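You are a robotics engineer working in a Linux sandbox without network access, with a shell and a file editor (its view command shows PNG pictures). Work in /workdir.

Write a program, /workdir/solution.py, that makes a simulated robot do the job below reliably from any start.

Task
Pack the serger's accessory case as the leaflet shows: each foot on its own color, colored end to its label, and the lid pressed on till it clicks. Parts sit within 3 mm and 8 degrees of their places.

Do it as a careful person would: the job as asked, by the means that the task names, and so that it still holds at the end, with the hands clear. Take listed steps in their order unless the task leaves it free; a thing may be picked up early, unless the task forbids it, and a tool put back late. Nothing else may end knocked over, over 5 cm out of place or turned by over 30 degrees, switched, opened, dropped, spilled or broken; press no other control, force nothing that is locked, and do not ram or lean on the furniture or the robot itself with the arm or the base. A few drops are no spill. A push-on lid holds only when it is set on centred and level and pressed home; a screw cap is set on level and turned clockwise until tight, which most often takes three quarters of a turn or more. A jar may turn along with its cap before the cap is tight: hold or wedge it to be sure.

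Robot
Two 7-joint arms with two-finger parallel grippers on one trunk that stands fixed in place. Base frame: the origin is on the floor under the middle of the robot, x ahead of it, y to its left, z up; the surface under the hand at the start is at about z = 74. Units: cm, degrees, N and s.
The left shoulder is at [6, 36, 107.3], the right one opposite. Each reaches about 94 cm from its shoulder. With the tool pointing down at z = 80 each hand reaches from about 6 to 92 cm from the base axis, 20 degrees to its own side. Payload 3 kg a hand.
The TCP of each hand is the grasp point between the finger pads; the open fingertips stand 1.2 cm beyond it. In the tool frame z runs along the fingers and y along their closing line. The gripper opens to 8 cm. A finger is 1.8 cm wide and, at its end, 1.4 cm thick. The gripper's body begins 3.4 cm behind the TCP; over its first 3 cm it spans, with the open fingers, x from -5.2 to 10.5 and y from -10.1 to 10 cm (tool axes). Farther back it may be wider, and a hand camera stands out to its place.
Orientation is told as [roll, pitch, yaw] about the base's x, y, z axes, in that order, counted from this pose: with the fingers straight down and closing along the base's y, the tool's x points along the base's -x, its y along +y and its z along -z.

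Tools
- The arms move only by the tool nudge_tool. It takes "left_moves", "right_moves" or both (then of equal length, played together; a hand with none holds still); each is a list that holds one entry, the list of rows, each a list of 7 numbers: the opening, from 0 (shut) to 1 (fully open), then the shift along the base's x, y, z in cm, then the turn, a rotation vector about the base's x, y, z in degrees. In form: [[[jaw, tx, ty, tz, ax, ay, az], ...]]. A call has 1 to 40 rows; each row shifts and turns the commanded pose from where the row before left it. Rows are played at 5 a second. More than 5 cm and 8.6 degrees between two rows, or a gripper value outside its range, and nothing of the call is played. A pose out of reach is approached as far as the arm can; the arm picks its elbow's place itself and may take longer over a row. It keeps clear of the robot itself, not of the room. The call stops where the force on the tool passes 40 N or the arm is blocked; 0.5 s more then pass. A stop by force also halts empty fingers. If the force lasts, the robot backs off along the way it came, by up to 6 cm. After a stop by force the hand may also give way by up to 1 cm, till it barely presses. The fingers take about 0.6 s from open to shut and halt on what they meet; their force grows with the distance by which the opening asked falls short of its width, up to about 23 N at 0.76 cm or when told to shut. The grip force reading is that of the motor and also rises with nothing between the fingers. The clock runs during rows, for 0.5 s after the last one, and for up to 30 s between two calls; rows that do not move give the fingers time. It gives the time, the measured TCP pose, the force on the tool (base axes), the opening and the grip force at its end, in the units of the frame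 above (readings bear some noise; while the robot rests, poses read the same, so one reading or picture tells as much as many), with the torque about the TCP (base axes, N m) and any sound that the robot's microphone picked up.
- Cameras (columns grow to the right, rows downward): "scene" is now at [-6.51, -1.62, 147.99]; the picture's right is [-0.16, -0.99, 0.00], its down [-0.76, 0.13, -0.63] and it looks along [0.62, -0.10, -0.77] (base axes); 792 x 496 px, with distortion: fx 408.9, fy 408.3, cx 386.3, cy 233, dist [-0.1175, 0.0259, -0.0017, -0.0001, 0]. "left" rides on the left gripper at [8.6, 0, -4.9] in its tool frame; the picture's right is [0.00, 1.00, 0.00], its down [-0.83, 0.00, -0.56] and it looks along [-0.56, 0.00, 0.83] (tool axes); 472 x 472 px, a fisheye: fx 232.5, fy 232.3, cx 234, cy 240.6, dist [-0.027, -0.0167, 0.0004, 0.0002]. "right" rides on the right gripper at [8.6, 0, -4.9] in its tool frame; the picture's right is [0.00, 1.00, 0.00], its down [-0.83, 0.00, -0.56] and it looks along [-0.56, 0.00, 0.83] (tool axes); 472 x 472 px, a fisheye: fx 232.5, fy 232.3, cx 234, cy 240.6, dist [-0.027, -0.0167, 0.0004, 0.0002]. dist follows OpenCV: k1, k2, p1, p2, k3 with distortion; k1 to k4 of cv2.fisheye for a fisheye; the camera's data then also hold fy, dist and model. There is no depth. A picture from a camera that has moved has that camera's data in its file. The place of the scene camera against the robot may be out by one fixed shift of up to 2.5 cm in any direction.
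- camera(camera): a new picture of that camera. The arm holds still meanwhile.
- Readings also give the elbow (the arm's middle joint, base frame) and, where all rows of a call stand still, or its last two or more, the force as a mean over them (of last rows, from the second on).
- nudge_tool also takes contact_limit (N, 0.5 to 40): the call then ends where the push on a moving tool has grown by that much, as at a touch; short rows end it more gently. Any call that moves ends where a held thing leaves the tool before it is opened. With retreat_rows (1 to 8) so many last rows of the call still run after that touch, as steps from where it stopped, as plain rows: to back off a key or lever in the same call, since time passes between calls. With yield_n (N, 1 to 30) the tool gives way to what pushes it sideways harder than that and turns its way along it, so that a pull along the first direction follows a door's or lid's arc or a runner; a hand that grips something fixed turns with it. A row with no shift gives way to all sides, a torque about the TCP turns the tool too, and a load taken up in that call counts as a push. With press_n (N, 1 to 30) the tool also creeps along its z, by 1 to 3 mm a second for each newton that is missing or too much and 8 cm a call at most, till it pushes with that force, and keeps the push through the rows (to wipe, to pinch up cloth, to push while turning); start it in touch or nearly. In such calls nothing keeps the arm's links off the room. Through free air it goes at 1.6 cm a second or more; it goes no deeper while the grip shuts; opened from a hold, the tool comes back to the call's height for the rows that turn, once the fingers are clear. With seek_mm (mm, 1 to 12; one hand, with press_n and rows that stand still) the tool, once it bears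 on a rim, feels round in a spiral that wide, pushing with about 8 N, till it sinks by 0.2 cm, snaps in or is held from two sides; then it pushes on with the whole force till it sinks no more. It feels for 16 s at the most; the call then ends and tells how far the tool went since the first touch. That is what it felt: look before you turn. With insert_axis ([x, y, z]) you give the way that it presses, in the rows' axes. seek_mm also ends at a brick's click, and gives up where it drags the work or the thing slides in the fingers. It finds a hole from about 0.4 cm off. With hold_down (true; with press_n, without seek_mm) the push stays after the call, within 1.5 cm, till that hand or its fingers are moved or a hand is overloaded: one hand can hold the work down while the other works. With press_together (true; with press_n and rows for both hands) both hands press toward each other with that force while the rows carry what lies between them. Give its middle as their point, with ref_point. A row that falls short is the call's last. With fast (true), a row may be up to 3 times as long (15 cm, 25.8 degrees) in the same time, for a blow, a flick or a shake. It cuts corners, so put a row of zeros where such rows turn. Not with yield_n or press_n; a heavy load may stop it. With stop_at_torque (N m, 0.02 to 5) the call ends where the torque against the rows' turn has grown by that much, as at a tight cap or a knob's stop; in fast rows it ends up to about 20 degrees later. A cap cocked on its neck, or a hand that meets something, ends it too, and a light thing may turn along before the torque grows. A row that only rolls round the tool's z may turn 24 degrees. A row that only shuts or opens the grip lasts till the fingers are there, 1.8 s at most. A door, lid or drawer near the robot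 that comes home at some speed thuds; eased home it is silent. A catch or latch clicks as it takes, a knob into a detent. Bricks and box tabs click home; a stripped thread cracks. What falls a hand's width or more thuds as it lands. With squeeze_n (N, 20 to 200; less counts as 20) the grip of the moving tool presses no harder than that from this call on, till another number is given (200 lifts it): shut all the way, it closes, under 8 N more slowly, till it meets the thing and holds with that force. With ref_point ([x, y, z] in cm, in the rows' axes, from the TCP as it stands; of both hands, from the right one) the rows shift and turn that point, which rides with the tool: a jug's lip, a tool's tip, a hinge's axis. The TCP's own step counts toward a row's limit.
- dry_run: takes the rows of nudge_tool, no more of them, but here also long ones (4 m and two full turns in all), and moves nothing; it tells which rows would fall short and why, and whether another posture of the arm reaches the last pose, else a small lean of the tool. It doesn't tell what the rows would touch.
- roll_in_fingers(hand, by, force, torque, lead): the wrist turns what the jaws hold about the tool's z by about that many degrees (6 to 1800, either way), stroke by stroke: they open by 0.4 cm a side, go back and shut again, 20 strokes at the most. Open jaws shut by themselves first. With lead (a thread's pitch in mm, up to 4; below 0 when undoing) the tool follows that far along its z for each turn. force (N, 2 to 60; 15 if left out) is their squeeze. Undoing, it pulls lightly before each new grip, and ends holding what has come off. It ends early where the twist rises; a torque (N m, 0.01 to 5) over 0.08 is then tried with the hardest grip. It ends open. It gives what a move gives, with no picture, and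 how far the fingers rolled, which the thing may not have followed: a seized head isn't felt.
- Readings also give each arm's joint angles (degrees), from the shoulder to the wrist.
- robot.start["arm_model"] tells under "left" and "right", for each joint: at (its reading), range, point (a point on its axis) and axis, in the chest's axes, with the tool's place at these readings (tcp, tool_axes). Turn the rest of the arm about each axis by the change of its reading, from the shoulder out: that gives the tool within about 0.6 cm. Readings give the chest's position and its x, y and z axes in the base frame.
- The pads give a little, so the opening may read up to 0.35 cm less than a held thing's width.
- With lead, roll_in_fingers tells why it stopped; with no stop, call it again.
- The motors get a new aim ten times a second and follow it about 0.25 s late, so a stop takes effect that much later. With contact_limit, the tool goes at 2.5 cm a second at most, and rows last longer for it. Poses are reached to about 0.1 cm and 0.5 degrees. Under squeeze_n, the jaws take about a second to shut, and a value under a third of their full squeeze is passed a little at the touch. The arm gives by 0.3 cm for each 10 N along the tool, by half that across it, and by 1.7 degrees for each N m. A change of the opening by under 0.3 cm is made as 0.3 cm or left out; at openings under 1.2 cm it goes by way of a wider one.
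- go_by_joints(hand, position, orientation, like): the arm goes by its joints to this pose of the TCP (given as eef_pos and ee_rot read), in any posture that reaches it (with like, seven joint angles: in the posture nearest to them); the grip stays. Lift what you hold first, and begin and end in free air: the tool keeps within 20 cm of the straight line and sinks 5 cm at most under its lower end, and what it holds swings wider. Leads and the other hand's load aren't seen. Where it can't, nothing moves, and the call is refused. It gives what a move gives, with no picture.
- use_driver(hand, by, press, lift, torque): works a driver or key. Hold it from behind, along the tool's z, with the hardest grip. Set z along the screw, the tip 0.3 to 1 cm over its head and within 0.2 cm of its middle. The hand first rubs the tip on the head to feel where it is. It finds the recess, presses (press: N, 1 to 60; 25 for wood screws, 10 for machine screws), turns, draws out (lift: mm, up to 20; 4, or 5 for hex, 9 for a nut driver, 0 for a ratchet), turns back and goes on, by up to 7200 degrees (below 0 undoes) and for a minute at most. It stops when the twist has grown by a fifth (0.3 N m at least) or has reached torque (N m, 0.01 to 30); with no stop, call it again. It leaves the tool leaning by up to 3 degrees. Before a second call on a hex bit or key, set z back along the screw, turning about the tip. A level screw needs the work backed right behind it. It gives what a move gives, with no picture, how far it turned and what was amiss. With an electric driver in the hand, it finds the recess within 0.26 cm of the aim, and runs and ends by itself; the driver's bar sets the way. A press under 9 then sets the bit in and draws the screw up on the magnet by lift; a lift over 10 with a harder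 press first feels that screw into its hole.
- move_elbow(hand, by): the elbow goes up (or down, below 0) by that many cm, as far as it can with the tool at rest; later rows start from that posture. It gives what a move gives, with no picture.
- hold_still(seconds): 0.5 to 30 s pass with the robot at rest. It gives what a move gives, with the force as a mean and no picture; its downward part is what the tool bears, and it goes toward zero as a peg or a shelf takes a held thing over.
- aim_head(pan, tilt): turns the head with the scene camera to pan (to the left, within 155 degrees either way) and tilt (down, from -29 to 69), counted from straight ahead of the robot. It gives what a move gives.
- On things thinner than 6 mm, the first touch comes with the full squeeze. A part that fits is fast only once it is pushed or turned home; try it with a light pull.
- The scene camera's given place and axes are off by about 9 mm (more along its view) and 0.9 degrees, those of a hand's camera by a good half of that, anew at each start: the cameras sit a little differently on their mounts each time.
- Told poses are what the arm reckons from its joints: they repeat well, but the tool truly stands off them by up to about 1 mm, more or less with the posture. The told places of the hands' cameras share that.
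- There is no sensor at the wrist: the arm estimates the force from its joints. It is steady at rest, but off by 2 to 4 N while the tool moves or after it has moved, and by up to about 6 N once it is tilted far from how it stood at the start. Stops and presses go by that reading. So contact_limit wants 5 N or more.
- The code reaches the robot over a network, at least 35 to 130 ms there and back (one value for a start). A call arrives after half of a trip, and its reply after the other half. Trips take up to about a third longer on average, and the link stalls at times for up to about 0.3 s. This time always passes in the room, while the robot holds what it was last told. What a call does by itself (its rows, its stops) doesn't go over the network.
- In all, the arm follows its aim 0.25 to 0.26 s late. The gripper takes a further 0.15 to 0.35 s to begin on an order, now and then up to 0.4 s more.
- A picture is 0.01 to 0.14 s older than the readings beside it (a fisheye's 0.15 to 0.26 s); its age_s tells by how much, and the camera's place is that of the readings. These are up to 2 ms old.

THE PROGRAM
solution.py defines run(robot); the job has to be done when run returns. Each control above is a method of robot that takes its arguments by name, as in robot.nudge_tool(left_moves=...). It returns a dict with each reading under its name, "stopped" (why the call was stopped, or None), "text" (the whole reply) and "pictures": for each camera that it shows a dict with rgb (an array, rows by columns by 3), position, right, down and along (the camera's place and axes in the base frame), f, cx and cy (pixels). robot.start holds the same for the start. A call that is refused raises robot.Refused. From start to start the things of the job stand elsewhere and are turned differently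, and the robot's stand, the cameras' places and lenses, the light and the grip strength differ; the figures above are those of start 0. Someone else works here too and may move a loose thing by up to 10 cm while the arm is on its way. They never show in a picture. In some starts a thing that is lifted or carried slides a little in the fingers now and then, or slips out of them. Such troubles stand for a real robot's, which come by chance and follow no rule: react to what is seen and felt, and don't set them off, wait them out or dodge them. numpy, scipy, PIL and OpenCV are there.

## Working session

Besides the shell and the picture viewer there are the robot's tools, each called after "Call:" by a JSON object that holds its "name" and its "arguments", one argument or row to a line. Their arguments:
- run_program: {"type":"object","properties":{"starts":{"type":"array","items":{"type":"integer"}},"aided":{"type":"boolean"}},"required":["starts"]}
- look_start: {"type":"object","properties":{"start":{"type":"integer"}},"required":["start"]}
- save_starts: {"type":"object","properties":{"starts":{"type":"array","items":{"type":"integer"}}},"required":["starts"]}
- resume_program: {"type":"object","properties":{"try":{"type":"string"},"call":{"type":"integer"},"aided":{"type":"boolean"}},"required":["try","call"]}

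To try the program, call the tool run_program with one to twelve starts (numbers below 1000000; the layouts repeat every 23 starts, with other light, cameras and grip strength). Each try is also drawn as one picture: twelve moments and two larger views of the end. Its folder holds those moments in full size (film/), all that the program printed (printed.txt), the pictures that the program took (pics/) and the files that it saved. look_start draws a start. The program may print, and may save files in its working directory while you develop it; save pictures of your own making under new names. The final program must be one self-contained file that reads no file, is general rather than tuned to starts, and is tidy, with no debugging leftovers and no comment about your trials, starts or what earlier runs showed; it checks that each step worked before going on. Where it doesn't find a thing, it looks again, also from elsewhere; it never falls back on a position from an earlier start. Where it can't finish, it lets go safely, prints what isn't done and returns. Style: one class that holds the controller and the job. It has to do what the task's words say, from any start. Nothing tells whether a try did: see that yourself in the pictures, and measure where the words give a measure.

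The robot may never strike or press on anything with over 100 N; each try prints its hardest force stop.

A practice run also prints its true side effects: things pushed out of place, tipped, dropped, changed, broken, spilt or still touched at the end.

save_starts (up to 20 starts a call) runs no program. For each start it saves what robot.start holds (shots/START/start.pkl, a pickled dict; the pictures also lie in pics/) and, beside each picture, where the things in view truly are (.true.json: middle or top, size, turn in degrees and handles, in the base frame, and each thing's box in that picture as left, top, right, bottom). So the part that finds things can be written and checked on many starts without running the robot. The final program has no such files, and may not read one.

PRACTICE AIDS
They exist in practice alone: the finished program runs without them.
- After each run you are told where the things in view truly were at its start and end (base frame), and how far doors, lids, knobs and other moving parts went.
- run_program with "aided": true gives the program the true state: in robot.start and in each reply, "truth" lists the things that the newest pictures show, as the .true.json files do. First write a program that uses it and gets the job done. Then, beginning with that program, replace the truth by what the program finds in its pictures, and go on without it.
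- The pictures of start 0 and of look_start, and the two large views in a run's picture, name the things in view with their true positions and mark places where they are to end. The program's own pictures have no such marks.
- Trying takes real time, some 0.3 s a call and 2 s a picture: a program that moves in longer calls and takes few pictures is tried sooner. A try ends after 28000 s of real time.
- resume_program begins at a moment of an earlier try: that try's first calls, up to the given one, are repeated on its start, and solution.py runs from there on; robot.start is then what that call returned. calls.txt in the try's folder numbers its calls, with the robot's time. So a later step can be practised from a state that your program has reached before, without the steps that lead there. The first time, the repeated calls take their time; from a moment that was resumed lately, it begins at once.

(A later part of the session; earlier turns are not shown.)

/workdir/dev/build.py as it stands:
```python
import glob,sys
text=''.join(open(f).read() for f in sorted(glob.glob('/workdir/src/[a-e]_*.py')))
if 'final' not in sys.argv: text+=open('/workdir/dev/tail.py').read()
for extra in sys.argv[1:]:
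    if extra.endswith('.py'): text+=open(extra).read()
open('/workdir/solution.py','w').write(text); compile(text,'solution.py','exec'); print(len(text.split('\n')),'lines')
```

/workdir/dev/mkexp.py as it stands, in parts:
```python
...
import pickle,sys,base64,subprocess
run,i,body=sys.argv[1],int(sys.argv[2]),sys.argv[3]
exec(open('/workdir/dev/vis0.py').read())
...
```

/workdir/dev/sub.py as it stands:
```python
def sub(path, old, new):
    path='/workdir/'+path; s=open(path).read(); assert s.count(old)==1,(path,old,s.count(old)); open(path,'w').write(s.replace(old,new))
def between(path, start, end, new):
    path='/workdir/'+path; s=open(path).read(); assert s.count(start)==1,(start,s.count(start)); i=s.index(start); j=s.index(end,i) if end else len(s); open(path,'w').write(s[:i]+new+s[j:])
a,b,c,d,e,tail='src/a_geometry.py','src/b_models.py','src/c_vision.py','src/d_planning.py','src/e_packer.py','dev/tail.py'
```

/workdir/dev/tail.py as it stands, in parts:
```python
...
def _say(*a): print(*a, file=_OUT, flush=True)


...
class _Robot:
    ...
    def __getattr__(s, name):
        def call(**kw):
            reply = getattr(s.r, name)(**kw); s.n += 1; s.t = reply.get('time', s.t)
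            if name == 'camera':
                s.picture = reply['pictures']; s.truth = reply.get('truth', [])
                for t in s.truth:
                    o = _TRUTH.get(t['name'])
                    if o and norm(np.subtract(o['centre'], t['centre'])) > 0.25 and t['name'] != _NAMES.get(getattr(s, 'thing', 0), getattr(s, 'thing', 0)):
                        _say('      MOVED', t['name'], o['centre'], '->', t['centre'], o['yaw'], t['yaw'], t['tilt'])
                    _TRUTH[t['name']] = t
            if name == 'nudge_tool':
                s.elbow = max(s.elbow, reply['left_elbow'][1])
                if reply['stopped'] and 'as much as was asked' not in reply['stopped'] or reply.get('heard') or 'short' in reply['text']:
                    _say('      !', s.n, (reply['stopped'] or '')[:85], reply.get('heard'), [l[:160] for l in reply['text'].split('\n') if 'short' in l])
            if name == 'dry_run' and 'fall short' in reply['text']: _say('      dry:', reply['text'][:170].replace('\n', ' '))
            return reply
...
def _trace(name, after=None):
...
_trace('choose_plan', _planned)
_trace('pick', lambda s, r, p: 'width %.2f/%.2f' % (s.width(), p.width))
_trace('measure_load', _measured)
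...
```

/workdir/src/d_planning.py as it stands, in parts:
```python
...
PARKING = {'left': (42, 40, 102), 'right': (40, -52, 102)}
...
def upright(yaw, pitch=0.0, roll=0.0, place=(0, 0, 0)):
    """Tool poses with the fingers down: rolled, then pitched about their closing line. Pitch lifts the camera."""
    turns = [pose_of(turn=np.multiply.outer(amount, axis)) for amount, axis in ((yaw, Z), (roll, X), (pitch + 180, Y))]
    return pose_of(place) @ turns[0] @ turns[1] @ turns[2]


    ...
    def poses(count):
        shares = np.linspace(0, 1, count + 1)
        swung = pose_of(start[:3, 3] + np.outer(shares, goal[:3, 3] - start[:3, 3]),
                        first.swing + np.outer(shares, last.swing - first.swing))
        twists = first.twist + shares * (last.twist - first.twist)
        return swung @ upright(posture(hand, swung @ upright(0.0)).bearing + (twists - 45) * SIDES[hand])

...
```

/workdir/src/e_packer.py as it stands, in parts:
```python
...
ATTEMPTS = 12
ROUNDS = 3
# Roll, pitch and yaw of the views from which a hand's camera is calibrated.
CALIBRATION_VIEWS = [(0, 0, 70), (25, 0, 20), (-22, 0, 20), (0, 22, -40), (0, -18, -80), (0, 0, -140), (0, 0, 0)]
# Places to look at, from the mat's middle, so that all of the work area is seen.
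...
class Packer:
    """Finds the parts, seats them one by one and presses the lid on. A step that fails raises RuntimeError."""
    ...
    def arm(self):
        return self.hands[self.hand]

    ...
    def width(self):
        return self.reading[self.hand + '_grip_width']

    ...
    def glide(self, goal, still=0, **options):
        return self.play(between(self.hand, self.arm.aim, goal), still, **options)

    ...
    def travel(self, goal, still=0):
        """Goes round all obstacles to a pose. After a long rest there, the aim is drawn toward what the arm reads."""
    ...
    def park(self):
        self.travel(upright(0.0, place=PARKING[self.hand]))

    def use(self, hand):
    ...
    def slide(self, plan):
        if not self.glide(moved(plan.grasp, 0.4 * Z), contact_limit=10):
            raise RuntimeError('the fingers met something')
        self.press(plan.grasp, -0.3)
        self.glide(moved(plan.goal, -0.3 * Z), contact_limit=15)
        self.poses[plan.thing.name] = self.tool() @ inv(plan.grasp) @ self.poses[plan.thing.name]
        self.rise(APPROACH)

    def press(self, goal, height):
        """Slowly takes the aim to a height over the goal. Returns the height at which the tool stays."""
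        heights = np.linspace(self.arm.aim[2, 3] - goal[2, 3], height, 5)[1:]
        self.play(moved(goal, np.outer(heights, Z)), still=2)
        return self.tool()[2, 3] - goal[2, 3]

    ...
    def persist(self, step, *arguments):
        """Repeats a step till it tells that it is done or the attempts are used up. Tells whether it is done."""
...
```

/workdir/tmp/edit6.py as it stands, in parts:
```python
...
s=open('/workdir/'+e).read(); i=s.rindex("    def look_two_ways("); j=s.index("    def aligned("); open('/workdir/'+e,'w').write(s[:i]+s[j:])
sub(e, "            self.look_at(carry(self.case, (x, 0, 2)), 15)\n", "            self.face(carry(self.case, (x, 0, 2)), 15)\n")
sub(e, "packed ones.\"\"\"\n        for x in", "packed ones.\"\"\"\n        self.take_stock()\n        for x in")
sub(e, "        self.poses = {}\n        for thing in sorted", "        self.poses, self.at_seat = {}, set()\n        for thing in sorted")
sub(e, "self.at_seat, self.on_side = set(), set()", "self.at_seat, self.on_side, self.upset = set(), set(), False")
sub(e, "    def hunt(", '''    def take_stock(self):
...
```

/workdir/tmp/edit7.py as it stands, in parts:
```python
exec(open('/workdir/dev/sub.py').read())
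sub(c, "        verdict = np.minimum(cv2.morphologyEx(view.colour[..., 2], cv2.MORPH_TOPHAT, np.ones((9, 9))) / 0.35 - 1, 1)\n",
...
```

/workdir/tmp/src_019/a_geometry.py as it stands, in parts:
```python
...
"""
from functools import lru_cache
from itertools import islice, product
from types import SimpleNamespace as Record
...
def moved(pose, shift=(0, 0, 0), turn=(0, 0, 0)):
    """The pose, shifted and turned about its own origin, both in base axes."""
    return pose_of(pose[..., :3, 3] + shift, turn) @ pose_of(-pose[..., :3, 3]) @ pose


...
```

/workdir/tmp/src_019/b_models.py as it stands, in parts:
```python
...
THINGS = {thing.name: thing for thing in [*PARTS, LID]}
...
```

```bash
cd /workdir && cat > tmp/x_slide.py <<'E'
def experiment(p):
    p.packed.add('needle inserter'); p.poses.pop('needle inserter', None)
    print('joints', p.reading['left_joint angles'])
    r = p.robot.move_elbow(hand='left', by=20); print(r['text'][:900]); p.reading = r
    print(p.persist(p.attempt, THINGS['looper brush']), p.trouble)
E
python3 dev/mkexp.py 019_start12 407 tmp/x_slide.py; sed -n 404,409p runs/019_start12/calls.txt
```

```text
404 846.2 s nudge_tool
405 847.5 s nudge_tool
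406 849.1 s nudge_tool
407 849.3 s camera
408 853.4 s nudge_tool
409 853.6 s camera
Traceback (most recent call last):
  File "/workdir/dev/mkexp.py", line 5, in <module>
    L=load(run); e=dict([l for l in L if l['call']>=i][0]); e.pop('picture'); e['packed']=set(e['packed'])
  File "<string>", line 5, in load
FileNotFoundError: [Errno 2] No such file or directory: '/workdir/runs/<function run at 0x7fd655622160>/log.pkl'
```

```bash
cd /workdir && sed -i "s/^run,i,body=sys.argv\[1\],/_run,i,body=sys.argv[1],/; s/L=load(run)/L=load(_run)/" dev/mkexp.py && python3 dev/mkexp.py 019_start12 407 tmp/x_slide.py
```

```text
1651 lines
resume at call 406
```

Call:
{"name": "resume_program", "arguments": {
  "try": "019_start12",
  "call": 406,
  "aided": true
}}

```text
start 12: the program ran to its end; ended at 973 s after 59 calls; force stops 0; side effects: none; picture: runs/020_start12/film.png
truly, at the start (base frame, cm): accessory case middle [70.3, 3.6, 75.9], turned 88.0 degrees; blind hem foot middle [61.7, 44.2, 74.7], turned -10.0 degrees; elastic foot middle [62.7, 21.4, 75.6], turned 124.0 degrees; piping foot middle [86.0, 38.0, 75.6], turned -13.0 degrees; beading foot middle [58.2, 30.7, 74.8], turned 98.0 degrees; ruffle foot middle [92.9, 35.9, 75.3], turned 46.0 degrees; cording foot middle [71.4, 44.6, 74.8], turned -62.0 degrees; oil bottle middle [73.5, 33.5, 75.7], turned 134.0 degrees; needle case middle [86.6, 10.0, 75.6], turned 27.0 degrees; thimble middle [57.5, 6.7, 75.1], turned -175.0 degrees; looper brush middle [93.1, 22.2, 74.7], turned 82.0 degrees; needle inserter middle [81.9, 31.7, 75.6], turned 87.0 degrees; accessory case lid middle [79.3, -27.9, 77.7], turned 81.0 degrees; accessory board middle [76.2, 1.0, 74.4], turned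 -90.0 degrees
truly, at the end (base frame, cm): accessory case middle [70.3, 3.6, 75.9], turned 88.0 degrees; blind hem foot middle [73.0, -6.0, 77.1], turned 88.0 degrees; elastic foot middle [73.1, -2.3, 77.1], turned 88.0 degrees; piping foot middle [73.2, 1.6, 77.1], turned 88.0 degrees; beading foot middle [73.3, 5.4, 77.2], turned 88.0 degrees; ruffle foot middle [73.5, 9.2, 77.2], turned 88.0 degrees; cording foot middle [73.7, 13.0, 77.2], turned 88.0 degrees; oil bottle middle [68.3, -3.4, 77.2], turned 88.0 degrees; needle case middle [68.5, 5.5, 77.1], turned -92.0 degrees; thimble middle [68.8, 12.2, 77.5], turned 155.0 degrees; looper brush middle [64.8, -1.9, 77.1], turned 87.0 degrees; needle inserter middle [65.2, 9.8, 77.1], turned 88.0 degrees; accessory case lid middle [79.3, -27.9, 77.7], turned 81.0 degrees; accessory board middle [76.2, 1.0, 74.4], turned -90.0 degrees; accessory case leaflet middle [104.0, -7.2, 87.3], turned -89.0 degrees; teal t-shirt middle [74.7, -52.1, 76.8], its own corners (two of the hem, then the upper outer ends) [[68.4, -50.3, 74.2], [71.3, -59.0, 74.2], [74.3, -61.7, 74.1], [70.3, -43.8, 74.1]], the middle of its top edge [84.7, -54.2, 74.2], 20% lying open
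joints [-1.4, 39.5, 27.1, 104.0, -25.5, 42.6, -52.6]
time: 850.3
left_eef_pos: [65.19, 10.05, 83.08]
left_ee_rot: [0.1, 0.0, -92.2]
left_wrist_force: [0.9, 0.2, 0.9]
left_torque: [-0.08, 0.08, 0.03]
left_grip_width: 8.0
left_gripper_force: 0.2
left_joint angles: [5.6, 37.5, 19.4, 104.5, -18.1, 40.9, -57.1]
left_elbow: [31.01, 30.8, 127.57]
left hand out of reach, approached as far as the arm can: row 1
right_eef_pos: [39.72, -52.13, 101.87]
right_ee_rot: [0.2, -0.1, 0.0]
right_wrist_force: [0.6, -1.4, -1.9]
right_torque: [0.05, 0.01, -0.14]
right_grip_width: 8.0
right_gripper_force: 0.1
right_joint angles: [-13.4, -27.6, -12.3, 154.1, -6.8, 53.1, -20.2]
right_elbow: [-1.7, -35.99, 139.0]
chest position: [-0.0, 0.01, 107.3]
chest axes: [[1.0, 0.0, 0.0], [0.0, 1.0, -0.0001], [0.0, 0.0001, 1.0]]
head pan, tilt: [-0.6, 45.7]
True None
```

```bash
cd /workdir && cut -c1-220 runs/020_start12/trace.txt
```

```text
-- looper brush failures 0
   4   850s l choose_plan SLIDE at [0.83 0.22 2.71] by [1.41 9.9 ] pitch 45 str 71.1 (5.0s)
   8   868s l note looper brush w 10.6 at [93.2 22.2 74. ] err [-0.01 -0.13 -0.07] dyaw -0.1 tilt 0.0/0 (0.0s)
   9   868s l choose_plan SLIDE at [0.83 0.22 2.71] by [1.42 9.9 ] pitch 45 str 71.0 (5.0s)
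  11   882s l note looper brush w 8.1 at [93.2 22.2 74. ] err [-0.01 -0.13 -0.08] dyaw -0.1 tilt 0.0/0 (0.0s)
  12   882s l choose_plan SLIDE at [0.83 0.22 2.71] by [1.42 9.9 ] pitch 45 str 71.0 (5.0s)
  15   894s l press to -0.30: z 0.34 F 5.7 (0.0s)
-- looper brush failures 0
  18   899s l choose_plan RELOC ax1 skew 67 pitch 40 roll 2 open 8.0/1.2 str 71.4 tw -113 -> [67. 28.] pitch 38 tw -32 (0.6s)
  22   910s l note looper brush w 10.6 at [94.7 32.1 74. ] err [-0.03 -0.12 -0.08] dyaw -0.2 tilt 0.0/0 (0.0s)
  23   910s l choose_plan RELOC ax1 skew 67 pitch 40 roll 2 open 8.0/1.2 str 71.3 tw -113 -> [67. 28.] pitch 39 tw -32 (0.6s)
  25   920s l note looper brush w 9.9 at [94.7 32.1 74. ] err [-0.03 -0.12 -0.08] dyaw -0.2 tilt 0.0/0 (0.0s)
  26   920s l choose_plan RELOC ax1 skew 67 pitch 40 roll 2 open 8.0/1.2 str 71.3 tw -113 -> [67. 28.] pitch 39 tw -32 (0.6s)
  30   929s l pick width 1.06/1.18 (0.0s)
-- looper brush failures 0
  35   936s l choose_plan direct ax1 skew 0 pitch -0 roll 0 open 3.6/1.2 str 53.8 tw -48 -> [65. -2.] pitch -0 tw -15 (0.1s)
  39   942s l note looper brush w 9.6 at [67.7 29.7 74.9] err [ 0.12 -0.08 -0.1 ] dyaw -0.2 tilt 0.0/0 (0.0s)
  40   942s l choose_plan direct ax1 skew 0 pitch -0 roll 0 open 3.6/1.2 str 54.3 tw -53 -> [65. -2.] pitch 0 tw -15 (0.1s)
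  42   947s l note looper brush w 9.1 at [67.7 29.7 74.9] err [ 0.12 -0.08 -0.1 ] dyaw -0.3 tilt 0.0/0 (0.0s)
  43   947s l choose_plan direct ax1 skew 0 pitch -0 roll 0 open 3.6/1.2 str 54.3 tw -53 -> [65. -2.] pitch 0 tw -15 (0.1s)
  47   954s l pick width 1.10/1.18 (0.0s)
  49   958s l measure_load held change [-0.   -0.09  0.   -0.   -0.01 -0.01] err [ 0.12 -0.17 -0.05] dyaw 0.5 tilt 0.3/0; goal [-0.06 -0.08 -0.02  0.09]; case err [ 0.04 -0.2   0.  ] dyaw -0.4 tilt 0.0/0 (0.7s)
  51   962s l press to 0.20: z 0.24 F 2.2 (0.0s)
  52   964s l press to -0.35: z 0.04 F 9.7 (0.0s)
  53   966s l press to -0.01: z 0.04 F 4.4 (0.0s)
  59   973s l check_seat looper brush True err [ 0.08 -0.1  -0.07] dyaw 0.6 tilt 0.0/0 distinct True off  (0.1s)
```

```bash
cd /workdir && python3 - <<'E'
exec(open('/workdir/dev/sub.py').read())
sub(e,'''        self.press(plan.grasp, -0.3)
        self.glide(moved(plan.goal, -0.3 * Z), contact_limit=15)
''','''        self.press(plan.grasp, -0.2)
        self.glide(moved(plan.goal, -0.2 * Z), contact_limit=15)
''')
sub(e,'''        self.travel(upright(0.0, place=PARKING[self.hand]))
''','''        """Parks the hand and takes the arm back to its usual posture, from which it drifts as the hand goes about."""
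        self.travel(upright(0.0, place=PARKING[self.hand]))
        with suppress(self.robot.Refused):
            self.reading = self.robot.go_by_joints(hand=self.hand, position=(self.arm.aim[:3, 3] - self.arm.offset).tolist(),
                                                   orientation=[0, 0, 0], like=USUAL_POSTURE)
''')
sub(a,"from functools import lru_cache\n","from contextlib import suppress\nfrom functools import lru_cache\n")
sub(e,"ROUNDS = 3\n","ROUNDS = 3\nUSUAL_POSTURE = [0, -25, 0, 150, 0, 53, 0]\n")
sub(tail,"            if name == 'dry_run' and","            if name == 'go_by_joints': _say('      joints', kw['hand'], np.round(s.last[kw['hand'] + '_joint angles']), '->', np.round(reply[kw['hand'] + '_joint angles']), np.round(np.subtract(reply[kw['hand'] + '_eef_pos'], kw['position']), 2), reply[kw['hand'] + '_ee_rot'], reply['stopped'])\n            if name == 'nudge_tool': s.last = reply\n            if name == 'dry_run' and")
sub(tail,"_trace('pick',","_set_jaws = Packer.set_jaws\ndef _jaws(s, opening):\n    _set_jaws(s, opening)\n    if not opening: _say('      shut', s.width())\nPacker.set_jaws = _jaws\n_trace('pick',")
E
python3 dev/build.py && OMP_NUM_THREADS=1 python3 dev/t_plan.py 0 1 4 8 21 2>&1 | cut -c1-170
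```

```text
1644 lines
layout 0
   looper brush r RELOC ax1 skew 1 pitch 2 roll 0 open 7.1/1.2 at 0.9 tipz 0.25 str 64.2 tw -32 -> [61. 16. 75.] pitch 2 str 67.5 tw 8 tilt 0 0.6s
layout 1
   piping foot l RELOC ax0 skew 16 pitch -22 roll -0 open 6.8/4.4 at -0.1 tipz 0.38 str 68.0 tw 78 -> [64.  36.  74.7] pitch 45 str 67.0 tw 29 tilt 23 0.7s
   needle inserter l RELOC ax1 skew 0 pitch -4 roll -0 open 3.6/1.2 at 0.3 tipz 0.25 str 67.2 tw -10 -> [64. 16. 75.] pitch -4 str 53.0 tw 105 tilt 0 0.7s
   looper brush r RELOC ax1 skew 0 pitch 7 roll -0 open 8.0/1.2 at 0.3 tipz 0.25 str 66.8 tw -18 -> [61. 12. 75.] pitch 7 str 66.0 tw 105 tilt 0 0.7s
layout 4
   beading foot l RELOC ax1 skew 17 pitch 32 roll 2 open 5.5/1.8 at -0.3 tipz 0.70 str 71.3 tw -131 -> [55.   8.  74.1] pitch 45 str 42.0 tw -96 tilt 2 0.7s
   thimble l RELOC ax1 skew 0 pitch 0 roll -0 open 4.1/1.7 at -0.0 tipz 0.25 str 48.2 tw -49 -> [55.   4.  74.1] pitch 0 str 50.9 tw -102 tilt 0 0.7s
   needle case l RELOC ax0 skew 5 pitch 30 roll 0 open 8.0/5.7 at -0.6 tipz 0.22 str 71.4 tw -120 -> [52.  8. 74.] pitch 30 str 40.7 tw -97 tilt 0 0.6s
   oil bottle l RELOC ax0 skew 1 pitch -27 roll 0 open 8.0/6.6 at 0.0 tipz 0.65 str 41.6 tw 58 -> [52.  12.  74.7] pitch 45 str 60.3 tw 66 tilt 18 0.7s
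   needle inserter l RELOC ax0 skew 9 pitch -27 roll 0 open 8.0/6.8 at 0.2 tipz 0.29 str 71.5 tw 27 -> [49.  12.  74.1] pitch -27 str 36.7 tw 80 tilt 0 0.6s
layout 8
   ruffle foot l RELOC ax0 skew 1 pitch -22 roll -1 open 6.8/4.4 at -0.0 tipz 0.36 str 43.2 tw -123 -> [64.  32.  75.6] pitch 45 str 59.7 tw 97 tilt 23 0.6s
   looper brush l RELOC ax1 skew 1 pitch 2 roll 0 open 7.1/1.2 at 0.9 tipz 0.25 str 64.0 tw 106 -> [64. 24. 75.] pitch 2 str 51.4 tw 117 tilt 0 0.6s
layout 21
```

Call:
{"name": "run_program", "arguments": {
  "starts": [46,47,48,51,52,54,56,57,65,66],
  "aided": true
}}

```text
start 46: the program ran to its end; ended at 1013 s after 605 calls; force stops 0; side effects: ac lid is still touched; picture: runs/021_start46/film.png
truly, at the start (base frame, cm): accessory case middle [61.0, -9.0, 75.9], turned -90.0 degrees; blind hem foot middle [68.0, 16.9, 75.6], turned 135.0 degrees; elastic foot middle [54.8, 27.1, 75.6], turned 8.0 degrees; piping foot middle [40.3, 22.6, 74.7], turned -130.0 degrees; beading foot middle [56.5, 36.0, 74.8], turned 85.0 degrees; ruffle foot middle [61.7, 23.9, 75.7], turned 161.0 degrees; cording foot middle [54.5, 20.3, 75.7], turned -150.0 degrees; oil bottle middle [45.8, -10.5, 74.8], turned 45.0 degrees; needle case middle [71.9, -4.5, 75.6], turned -79.0 degrees; thimble middle [79.9, 8.9, 76.0], turned 12.0 degrees; looper brush middle [76.2, -13.0, 75.6], turned -86.0 degrees; needle inserter middle [83.1, 18.0, 75.2], turned 126.0 degrees; accessory case lid middle [59.0, -34.3, 77.7], turned 161.0 degrees; accessory board middle [66.2, -9.0, 74.4], turned -90.0 degrees; accessory case leaflet middle [93.4, -10.1, 87.3], turned -92.0 degrees; teal t-shirt middle [64.7, -62.1, 76.8], its own corners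 (two of the hem, then the upper outer ends) [[58.4, -60.3, 74.2], [61.3, -69.0, 74.2], [64.3, -71.7, 74.1], [60.3, -53.9, 74.1]], the middle of its top edge [74.7, -64.2, 74.2], 20% lying open
truly, at the end (base frame, cm): accessory case middle [60.8, -9.3, 75.9], turned -91.0 degrees; blind hem foot middle [57.9, 0.3, 77.1], turned -91.0 degrees; elastic foot middle [57.9, -3.6, 77.1], turned -91.0 degrees; piping foot middle [57.8, -7.4, 77.1], turned -91.0 degrees; beading foot middle [57.8, -11.1, 77.2], turned -91.0 degrees; ruffle foot middle [57.7, -14.9, 77.2], turned -90.0 degrees; cording foot middle [57.6, -18.7, 77.2], turned -91.0 degrees; oil bottle middle [62.6, -2.2, 77.2], turned -91.0 degrees; needle case middle [62.6, -11.1, 77.1], turned -91.0 degrees; thimble middle [62.4, -17.8, 77.5], turned 10.0 degrees; looper brush middle [66.1, -3.6, 77.1], turned -91.0 degrees; needle inserter middle [66.0, -15.4, 77.1], turned -91.0 degrees; accessory case lid middle [59.7, -9.8, 133.9], turned 89.0 degrees
Not done: lid (last trouble: there is no free place).
END time 1013 calls 605 pictures 123 cpu 148 mem 283 troubles 51 cording foot: it slipped from the fingers; ruffle foot: it does not sit in the fingers as it should; needle inserter: it does not go into its place; lid: it does not go into its place; lid: there is no free place

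start 47: the program ran to its end; ended at 952 s after 568 calls; force stops 0; side effects: none; picture: runs/021_start47/film.png
truly, at the start (base frame, cm): accessory case middle [61.2, -10.7, 75.9], turned 101.0 degrees; blind hem foot middle [36.7, 13.2, 74.7], turned -46.0 degrees; elastic foot middle [78.7, 30.5, 75.2], turned -43.0 degrees; piping foot middle [82.6, 8.2, 74.9], turned -154.0 degrees; beading foot middle [62.9, 21.2, 75.7], turned 53.0 degrees; ruffle foot middle [50.1, 6.2, 75.4], turned 56.0 degrees; cording foot middle [56.4, 6.0, 75.7], turned -105.0 degrees; oil bottle middle [65.4, 14.4, 75.7], turned -8.0 degrees; needle case middle [75.5, 1.0, 75.6], turned -95.0 degrees; thimble middle [75.4, 19.1, 76.0], turned 93.0 degrees; looper brush middle [77.9, -10.9, 75.6], turned -95.0 degrees; needle inserter middle [80.0, 19.7, 75.6], turned -67.0 degrees; accessory case lid middle [66.1, -35.5, 77.7], turned 0.0 degrees; accessory board middle [66.0, -9.0, 74.4], turned -90.0 degrees
truly, at the end (base frame, cm): accessory case middle [61.2, -10.6, 75.9], turned 101.0 degrees; blind hem foot middle [65.9, -19.3, 77.1], turned 101.0 degrees; elastic foot middle [65.2, -15.6, 77.1], turned 101.0 degrees; piping foot middle [64.5, -11.9, 77.1], turned 101.0 degrees; beading foot middle [63.8, -8.2, 77.2], turned 101.0 degrees; ruffle foot middle [63.0, -4.5, 77.2], turned 101.0 degrees; cording foot middle [62.3, -0.7, 77.2], turned 101.0 degrees; oil bottle middle [60.8, -17.9, 77.2], turned 100.0 degrees; needle case middle [59.1, -9.2, 77.1], turned -80.0 degrees; thimble middle [57.8, -2.6, 77.5], turned -61.0 degrees; looper brush middle [57.0, -17.2, 77.1], turned 101.0 degrees; needle inserter middle [54.9, -5.7, 77.1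], turned 101.0 degrees; accessory case lid middle [61.2, -10.6, 78.9], turned 101.0 degrees; teal t-shirt middle [64.7, -62.1, 76.8], its own corners (two of the hem, then the upper outer ends) [[58.4, -60.3, 74.2], [61.3, -69.0, 74.2], [64.3, -71.7, 74.1], [60.3, -53.9, 74.1]], the middle of its top edge [74.7, -64.2, 74.2], 20% lying open
The case is packed and shut.
END time 952 calls 568 pictures 127 cpu 143 mem 317 troubles 1 oil bottle: it does not go into its place

start 48: the program ran to its end; ended at 748 s after 427 calls; force stops 0; side effects: none; picture: runs/021_start48/film.png
truly, at the start (base frame, cm): accessory case middle [60.9, 5.1, 75.9], turned -91.0 degrees; blind hem foot middle [52.1, 33.1, 75.6], turned 88.0 degrees; elastic foot middle [66.4, 51.4, 74.7], turned 131.0 degrees; piping foot middle [73.9, 35.2, 75.6], turned 120.0 degrees; beading foot middle [52.7, 39.8, 75.7], turned -12.0 degrees; ruffle foot middle [61.3, 37.1, 75.7], turned 68.0 degrees; cording foot middle [48.3, 49.6, 74.8], turned -73.0 degrees; oil bottle middle [31.6, 27.1, 74.8], turned -160.0 degrees; needle case middle [75.8, 11.1, 75.6], turned -33.0 degrees; thimble middle [61.5, 32.9, 76.0], turned 89.0 degrees; looper brush middle [80.6, -5.3, 75.6], turned -86.0 degrees; needle inserter middle [82.0, 30.2, 75.5], turned -77.0 degrees; accessory case lid middle [60.5, -22.0, 77.7], turned -35.0 degrees; accessory board middle [66.1, 5.0, 74.4], turned -91.0 degrees
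truly, at the end (base frame, cm): accessory case middle [60.8, 5.1, 75.9], turned -91.0 degrees; blind hem foot middle [58.1, 14.7, 77.1], turned -91.0 degrees; elastic foot middle [57.9, 10.9, 77.1], turned -91.0 degrees; piping foot middle [57.8, 7.1, 77.1], turned -91.0 degrees; beading foot middle [57.8, 3.3, 77.2], turned -91.0 degrees; ruffle foot middle [57.8, -0.5, 77.2], turned -92.0 degrees; cording foot middle [57.7, -4.3, 77.2], turned -91.0 degrees; oil bottle middle [62.7, 12.3, 77.2], turned -91.0 degrees; needle case middle [62.6, 3.3, 77.1], turned -91.0 degrees; thimble middle [62.5, -3.4, 77.5], turned -106.0 degrees; looper brush middle [66.3, 10.8, 77.1], turned -91.0 degrees; needle inserter middle [66.0, -1.0, 77.1], turned -91.0 degrees; accessory case lid middle [60.8, 5.1, 78.9], turned -91.0 degrees; teal t-shirt middle [64.7, -47.1, 76.8], its own corners (two of the hem, then the upper outer ends) [[58.4, -45.3, 74.2], [61.3, -54.0, 74.2], [64.3, -56.7, 74.1], [60.3, -38.9, 74.1]], the middle of its top edge [74.7, -49.2, 74.2], 20% lying open
The case is packed and shut.
END time 748 calls 427 pictures 110 cpu 118 mem 302 troubles 0

start 51: the program ran to its end; ended at 792 s after 452 calls; force stops 0; side effects: none; picture: runs/021_start51/film.png
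truly, at the start (base frame, cm): accessory case middle [62.7, -8.1, 75.9], turned -95.0 degrees; blind hem foot middle [56.6, 34.5, 75.4], turned -147.0 degrees; elastic foot middle [44.6, 22.8, 74.7], turned -82.0 degrees; piping foot middle [57.3, 8.7, 75.6], turned -142.0 degrees; beading foot middle [63.6, 30.5, 75.7], turned 39.0 degrees; ruffle foot middle [81.3, 31.6, 75.4], turned 36.0 degrees; cording foot middle [81.7, 23.5, 75.4], turned 90.0 degrees; oil bottle middle [52.9, 23.3, 75.7], turned -179.0 degrees; needle case middle [75.3, 6.1, 75.6], turned -94.0 degrees; thimble middle [78.9, 6.7, 76.0], turned 81.0 degrees; looper brush middle [69.8, 12.1, 75.6], turned -179.0 degrees; needle inserter middle [71.8, 35.6, 75.3], turned 108.0 degrees; accessory case lid middle [67.8, -32.4, 77.7], turned 179.0 degrees; accessory board middle [65.9, -4.0, 74.4], turned -89.0 degrees; teal t-shirt middle [64.7, -57.1, 76.8], its own corners (two of the hem, then the upper outer ends) [[58.4, -55.3, 74.2], [61.3, -64.0, 74.2], [64.3, -66.7, 74.1], [60.3, -48.8, 74.1]], the middle of its top edge [74.7, -59.2, 74.2], 20% lying open
truly, at the end (base frame, cm): accessory case middle [62.7, -8.1, 75.9], turned -95.0 degrees; blind hem foot middle [60.4, 1.6, 77.1], turned -95.0 degrees; elastic foot middle [60.1, -2.2, 77.1], turned -95.0 degrees; piping foot middle [59.9, -5.9, 77.1], turned -95.0 degrees; beading foot middle [59.5, -9.7, 77.2], turned -95.0 degrees; ruffle foot middle [59.2, -13.5, 77.2], turned -95.0 degrees; cording foot middle [58.8, -17.3, 77.2], turned -95.0 degrees; oil bottle middle [65.1, -1.1, 77.2], turned -95.0 degrees; needle case middle [64.3, -10.1, 77.1], turned -95.0 degrees; thimble middle [63.8, -16.7, 77.5], turned 72.0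 degrees; looper brush middle [68.5, -2.9, 77.1], turned -95.0 degrees; needle inserter middle [67.5, -14.5, 77.1], turned -95.0 degrees; accessory case lid middle [62.7, -8.1, 78.9], turned -95.0 degrees; teal t-shirt middle [64.7, -57.1, 76.8], its own corners (two of the hem, then the upper outer ends) [[58.4, -55.3, 74.2], [61.3, -64.0, 74.2], [64.3, -66.7, 74.1], [60.3, -48.8, 74.1]], the middle of its top edge [74.7, -59.2, 74.2], 20% lying open
The case is packed and shut.
END time 792 calls 452 pictures 113 cpu 131 mem 322 troubles 0

start 52: the program ran to its end; ended at 762 s after 437 calls; force stops 0; side effects: none; picture: runs/021_start52/film.png
truly, at the start (base frame, cm): accessory case middle [60.8, -2.8, 75.9], turned -3.0 degrees; blind hem foot middle [45.2, 9.7, 74.7], turned -26.0 degrees; elastic foot middle [65.9, 27.0, 75.6], turned -161.0 degrees; piping foot middle [80.4, 16.7, 75.6], turned 162.0 degrees; beading foot middle [68.4, 34.1, 75.7], turned 126.0 degrees; ruffle foot middle [45.2, 30.8, 74.8], turned 93.0 degrees; cording foot middle [56.3, 17.8, 75.7], turned -62.0 degrees; oil bottle middle [38.4, 30.3, 74.8], turned 101.0 degrees; needle case middle [69.7, 10.6, 75.6], turned 83.0 degrees; thimble middle [66.1, 44.5, 75.1], turned -42.0 degrees; looper brush middle [78.2, -1.2, 75.6], turned -69.0 degrees; needle inserter middle [87.8, 24.3, 74.7], turned 47.0 degrees; accessory case lid middle [74.4, -25.6, 77.7], turned -92.0 degrees; accessory board middle [66.2, 1.0, 74.4], turned -90.0 degrees
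truly, at the end (base frame, cm): accessory case middle [60.9, -3.0, 75.9], turned -2.0 degrees; blind hem foot middle [51.3, -5.6, 77.1], turned -2.0 degrees; elastic foot middle [55.1, -5.7, 77.1], turned -3.0 degrees; piping foot middle [58.9, -5.8, 77.1], turned -2.0 degrees; beading foot middle [62.6, -6.0, 77.2], turned -3.0 degrees; ruffle foot middle [66.4, -6.2, 77.2], turned -2.0 degrees; cording foot middle [70.2, -6.3, 77.2], turned -2.0 degrees; oil bottle middle [53.8, -0.8, 77.2], turned -2.0 degrees; needle case middle [62.7, -1.2, 77.2], turned 178.0 degrees; thimble middle [69.4, -1.5, 77.5], turned -71.0 degrees; looper brush middle [55.5, 2.6, 77.2], turned -3.0 degrees; needle inserter middle [67.0, 2.1, 77.1], turned -2.0 degrees; accessory case lid middle [60.9, -3.0, 78.9], turned 178.0 degrees; teal t-shirt middle [64.7, -52.1, 76.8], its own corners (two of the hem, then the upper outer ends) [[58.4, -50.3, 74.2], [61.3, -59.0, 74.2], [64.3, -61.7, 74.1], [60.3, -43.8, 74.1]], the middle of its top edge [74.7, -54.2, 74.2], 20% lying open
The case is packed and shut.
END time 762 calls 437 pictures 113 cpu 122 mem 302 troubles 0

start 54: the program ran to its end; ended at 1200 s after 711 calls; force stops 0; side effects: none; picture: runs/021_start54/film.png
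truly, at the start (base frame, cm): accessory case middle [61.2, 1.1, 75.9], turned -88.0 degrees; blind hem foot middle [61.5, 39.9, 75.3], turned 56.0 degrees; elastic foot middle [41.7, 9.3, 74.7], turned 128.0 degrees; piping foot middle [58.9, 31.5, 75.6], turned 138.0 degrees; beading foot middle [51.3, 40.1, 75.3], turned 27.0 degrees; ruffle foot middle [48.5, 32.4, 74.9], turned 9.0 degrees; cording foot middle [71.9, 30.9, 75.7], turned 87.0 degrees; oil bottle middle [72.3, 40.1, 75.6], turned -150.0 degrees; needle case middle [74.0, 7.8, 75.6], turned -45.0 degrees; thimble middle [72.8, -8.0, 76.0], turned 125.0 degrees; looper brush middle [78.5, 23.2, 75.6], turned -130.0 degrees; needle inserter middle [81.7, 35.5, 75.3], turned -137.0 degrees; accessory case lid middle [60.1, -26.4, 77.7], turned 80.0 degrees; accessory board middle [66.4, 1.3, 74.4], turned -88.0 degrees; teal t-shirt middle [64.7, -52.1, 76.8], its own corners (two of the hem, then the upper outer ends) [[58.4, -50.3, 74.2], [61.3, -59.0, 74.2], [64.3, -61.7, 74.1], [60.3, -43.8, 74.1]], the middle of its top edge [74.7, -54.2, 74.2], 20% lying open
truly, at the end (base frame, cm): accessory case middle [61.0, 1.0, 75.9], turned -87.0 degrees; blind hem foot middle [57.6, 10.3, 77.1], turned -87.0 degrees; elastic foot middle [57.7, 6.5, 77.1], turned -87.0 degrees; piping foot middle [57.9, 2.8, 77.1], turned -86.0 degrees; beading foot middle [58.1, -1.0, 77.2], turned -86.0 degrees; ruffle foot middle [58.2, -4.7, 77.2], turned -87.0 degrees; cording foot middle [58.5, -8.6, 77.2], turned -87.0 degrees; oil bottle middle [62.4, 8.2, 77.2], turned -87.0 degrees; needle case middle [62.9, -0.6, 77.1], turned -87.0 degrees; thimble middle [63.2, -7.4, 77.5], turned 90.0 degrees;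 looper brush middle [66.0, 7.0, 77.1], turned -87.0 degrees; needle inserter middle [66.5, -4.7, 77.1], turned -88.0 degrees; accessory case lid middle [61.0, 1.0, 78.9], turned 93.0 degrees; teal t-shirt middle [64.7, -52.1, 76.8], its own corners (two of the hem, then the upper outer ends) [[58.4, -50.3, 74.2], [61.3, -59.0, 74.2], [64.3, -61.7, 74.1], [60.3, -43.8, 74.1]], the middle of its top edge [74.7, -54.2, 74.2], 20% lying open
The case is packed and shut.
END time 1200 calls 711 pictures 165 cpu 253 mem 344 troubles 6 elastic foot: it does not go into its place; elastic foot: it slipped from the fingers; beading foot: it slipped from the fingers; oil bottle: it does not go into its place; looper brush: it slipped from the fingers; lid: it slipped from the fingers

start 56: the program ran to its end; ended at 748 s after 431 calls; force stops 0; side effects: none; picture: runs/021_start56/film.png
truly, at the start (base frame, cm): accessory case middle [66.0, -4.0, 75.9], turned -90.0 degrees; blind hem foot middle [73.9, 15.4, 75.6], turned 11.0 degrees; elastic foot middle [46.5, 21.9, 74.7], turned -170.0 degrees; piping foot middle [70.1, 27.7, 75.6], turned 174.0 degrees; beading foot middle [60.6, 21.7, 75.7], turned -62.0 degrees; ruffle foot middle [58.4, 11.6, 75.7], turned -91.0 degrees; cording foot middle [83.0, 33.5, 75.7], turned -74.0 degrees; oil bottle middle [68.6, 20.1, 75.7], turned 70.0 degrees; needle case middle [80.7, 6.0, 75.6], turned -95.0 degrees; thimble middle [41.0, 20.1, 75.1], turned -73.0 degrees; looper brush middle [79.3, -5.3, 75.6], turned -54.0 degrees; needle inserter middle [72.7, 37.7, 74.7], turned -174.0 degrees; accessory case lid middle [71.2, -30.5, 77.7], turned 0.0 degrees; accessory board middle [71.2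, -4.0, 74.4], turned -90.0 degrees
truly, at the end (base frame, cm): accessory case middle [66.0, -4.0, 75.9], turned -90.0 degrees; blind hem foot middle [63.0, 5.5, 77.1], turned -90.0 degrees; elastic foot middle [63.0, 1.7, 77.1], turned -90.0 degrees; piping foot middle [63.0, -2.2, 77.1], turned -90.0 degrees; beading foot middle [63.1, -5.9, 77.2], turned -90.0 degrees; ruffle foot middle [63.0, -9.7, 77.2], turned -90.0 degrees; cording foot middle [63.0, -13.5, 77.2], turned -89.0 degrees; oil bottle middle [67.8, 3.2, 77.2], turned -90.0 degrees; needle case middle [67.9, -5.9, 77.1], turned -90.0 degrees; thimble middle [67.8, -12.6, 77.5], turned 82.0 degrees; looper brush middle [71.4, 1.6, 77.2], turned -90.0 degrees; needle inserter middle [71.4, -10.1, 77.1], turned -90.0 degrees; accessory case lid middle [66.0, -4.0, 78.9], turned 90.0 degrees; teal t-shirt middle [69.7, -57.1, 76.8], its own corners (two of the hem, then the upper outer ends) [[63.4, -55.3, 74.2], [66.3, -64.0, 74.2], [69.3, -66.7, 74.1], [65.3, -48.9, 74.1]], the middle of its top edge [79.7, -59.2, 74.2], 20% lying open
The case is packed and shut.
END time 748 calls 431 pictures 107 cpu 113 mem 314 troubles 0

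start 57: the program ran to its end; ended at 866 s after 482 calls; force stops 0; side effects: none; picture: runs/021_start57/film.png
truly, at the start (base frame, cm): accessory case middle [61.0, -4.0, 75.9], turned -90.0 degrees; blind hem foot middle [58.7, 20.0, 75.6], turned 167.0 degrees; elastic foot middle [68.2, 16.1, 75.6], turned 28.0 degrees; piping foot middle [66.0, 24.6, 75.6], turned 82.0 degrees; beading foot middle [77.6, 21.8, 75.7], turned -57.0 degrees; ruffle foot middle [53.3, 28.8, 75.7], turned -136.0 degrees; cording foot middle [77.3, 33.0, 75.7], turned 152.0 degrees; oil bottle middle [43.0, 27.2, 74.8], turned -122.0 degrees; needle case middle [75.7, 6.0, 75.6], turned -95.0 degrees; thimble middle [80.2, 13.3, 76.0], turned 159.0 degrees; looper brush middle [78.6, -12.5, 75.6], turned 125.0 degrees; needle inserter middle [58.4, 40.7, 74.7], turned -9.0 degrees; accessory case lid middle [58.0, -32.1, 77.7], turned 108.0 degrees; accessory board middle [66.2, -4.0, 74.4], turned -90.0 degrees
truly, at the end (base frame, cm): accessory case middle [60.9, -3.8, 75.9], turned -90.0 degrees; blind hem foot middle [57.9, 5.7, 77.1], turned -90.0 degrees; elastic foot middle [57.8, 1.9, 77.1], turned -89.0 degrees; piping foot middle [57.9, -1.9, 77.1], turned -90.0 degrees; beading foot middle [57.9, -5.8, 77.2], turned -90.0 degrees; ruffle foot middle [57.8, -9.5, 77.2], turned -90.0 degrees; cording foot middle [57.8, -13.3, 77.2], turned -90.0 degrees; oil bottle middle [62.7, 3.3, 77.2], turned -90.0 degrees; needle case middle [62.7, -5.6, 77.1], turned -90.0 degrees; thimble middle [62.7, -12.3, 77.5], turned 118.0 degrees; looper brush middle [66.2, 1.8, 77.1], turned -90.0 degrees; needle inserter middle [66.2, -9.9, 77.1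], turned -91.0 degrees; accessory case lid middle [60.9, -3.8, 78.9], turned 90.0 degrees; teal t-shirt middle [64.7, -57.1, 76.8], its own corners (two of the hem, then the upper outer ends) [[58.4, -55.3, 74.2], [61.3, -64.0, 74.2], [64.3, -66.7, 74.1], [60.3, -48.9, 74.1]], the middle of its top edge [74.7, -59.2, 74.2], 20% lying open
The case is packed and shut.
END time 866 calls 482 pictures 124 cpu 152 mem 319 troubles 2 beading foot: it slipped from the fingers; thimble: it does not go into its place

start 65: the program ran to its end; ended at 962 s after 566 calls; force stops 0; side effects: none; picture: runs/021_start65/film.png
truly, at the start (base frame, cm): accessory case middle [61.0, 6.0, 75.9], turned -90.0 degrees; blind hem foot middle [49.1, 30.8, 74.9], turned 35.0 degrees; elastic foot middle [62.0, 49.8, 74.7], turned 169.0 degrees; piping foot middle [45.2, 13.8, 74.7], turned 141.0 degrees; beading foot middle [80.3, 21.7, 75.7], turned -67.0 degrees; ruffle foot middle [67.9, 43.3, 75.7], turned 46.0 degrees; cording foot middle [72.4, 24.4, 75.7], turned -44.0 degrees; oil bottle middle [81.8, 39.8, 75.7], turned -15.0 degrees; needle case middle [73.8, 11.3, 75.6], turned 4.0 degrees; thimble middle [62.1, 40.0, 76.0], turned -113.0 degrees; looper brush middle [74.3, -5.8, 75.6], turned -57.0 degrees; needle inserter middle [81.3, 30.3, 75.6], turned -165.0 degrees; accessory case lid middle [69.2, -21.2, 77.7], turned 4.0 degrees; accessory board middle [66.2, 6.0, 74.4], turned -90.0 degrees; teal t-shirt middle [64.7, -47.1, 76.8], its own corners (two of the hem, then the upper outer ends) [[58.4, -45.3, 74.2], [61.3, -54.0, 74.2], [64.3, -56.7, 74.1], [60.3, -38.8, 74.1]], the middle of its top edge [74.7, -49.2, 74.2], 20%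 lying open
truly, at the end (base frame, cm): accessory case middle [61.0, 6.1, 75.9], turned -90.0 degrees; blind hem foot middle [58.0, 15.6, 77.1], turned -89.0 degrees; elastic foot middle [58.0, 11.8, 77.1], turned -90.0 degrees; piping foot middle [58.0, 8.0, 77.1], turned -90.0 degrees; beading foot middle [58.1, 4.2, 77.2], turned -90.0 degrees; ruffle foot middle [58.0, 0.4, 77.2], turned -90.0 degrees; cording foot middle [58.1, -3.5, 77.2], turned -90.0 degrees; oil bottle middle [62.8, 13.2, 77.2], turned -90.0 degrees; needle case middle [62.9, 4.3, 77.1], turned -90.0 degrees; thimble middle [62.9, -2.4, 77.5], turned 38.0 degrees; looper brush middle [66.4, 11.8, 77.1], turned -90.0 degrees; needle inserter middle [66.3, 0.1, 77.1], turned -90.0 degrees; accessory case lid middle [61.0, 6.1, 78.9], turned 90.0 degrees; teal t-shirt middle [64.7, -47.1, 76.8], its own corners (two of the hem, then the upper outer ends) [[58.4, -45.3, 74.2], [61.3, -54.0, 74.2], [64.3, -56.7, 74.1], [60.3, -38.8, 74.1]], the middle of its top edge [74.7, -49.2, 74.2], 20% lying open
The case is packed and shut.
END time 962 calls 566 pictures 130 cpu 150 mem 320 troubles 3 elastic foot: it slipped from the fingers; ruffle foot: it slipped from the fingers; thimble: it does not go into its place

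start 66: the program ran to its end; ended at 873 s after 506 calls; force stops 0; side effects: none; picture: runs/021_start66/film.png
truly, at the start (base frame, cm): accessory case middle [61.0, 6.0, 75.9], turned -90.0 degrees; blind hem foot middle [71.0, -0.2, 75.6], turned -2.0 degrees; elastic foot middle [63.5, 44.9, 75.3], turned 53.0 degrees; piping foot middle [52.2, 30.2, 75.6], turned -160.0 degrees; beading foot middle [79.9, 46.2, 74.8], turned -71.0 degrees; ruffle foot middle [80.0, 22.5, 75.7], turned 26.0 degrees; cording foot middle [39.7, 11.9, 74.8], turned 149.0 degrees; oil bottle middle [88.4, 23.2, 74.8], turned 38.0 degrees; needle case middle [73.1, 11.6, 75.6], turned -92.0 degrees; thimble middle [80.3, 9.6, 76.0], turned -22.0 degrees; looper brush middle [76.9, -17.4, 75.6], turned 93.0 degrees; needle inserter middle [83.9, 39.8, 75.2], turned 17.0 degrees; accessory case lid middle [62.1, -22.1, 77.7], turned 83.0 degrees; accessory case leaflet middle [94.5, -3.1, 87.3], turned -91.0 degrees; accessory board middle [66.2, 6.0, 74.4], turned -90.0 degrees; teal t-shirt middle [64.7, -47.1, 76.8], its own corners (two of the hem, then the upper outer ends) [[58.4, -45.3, 74.2], [61.3, -54.0, 74.2], [64.3, -56.7, 74.1], [60.3, -38.9, 74.1]], the middle of its top edge [74.7, -49.2, 74.2], 20% lying open
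truly, at the end (base frame, cm): accessory case middle [60.9, 6.1, 75.9], turned -90.0 degrees; blind hem foot middle [58.0, 15.6, 77.1], turned -90.0 degrees; elastic foot middle [57.9, 11.8, 77.1], turned -90.0 degrees; piping foot middle [57.9, 8.0, 77.1], turned -90.0 degrees; beading foot middle [57.9, 4.2, 77.2], turned -90.0 degrees; ruffle foot middle [58.0, 0.4, 77.2], turned -90.0 degrees; cording foot middle [58.0, -3.3, 77.2], turned -90.0 degrees; oil bottle middle [62.7, 13.2, 77.2], turned -90.0 degrees; needle case middle [62.8, 4.2, 77.1], turned -90.0 degrees; thimble middle [62.7, -2.4, 77.5], turned 7.0 degrees; looper brush middle [66.2, 11.7, 77.1], turned -90.0 degrees; needle inserter middle [66.2, 0.0, 77.1], turned -90.0 degrees; accessory case lid middle [60.9, 6.1, 78.9], turned 90.0 degrees; teal t-shirt middle [64.7, -47.1, 76.8], its own corners (two of the hem, then the upper outer ends) [[58.4, -45.3, 74.2], [61.3, -54.0, 74.2], [64.3, -56.7, 74.1], [60.3, -38.9, 74.1]], the middle of its top edge [74.7, -49.2, 74.2], 20% lying open
The case is packed and shut.
END time 873 calls 506 pictures 121 cpu 133 mem 326 troubles 1 thimble: it slipped from the fingers
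```

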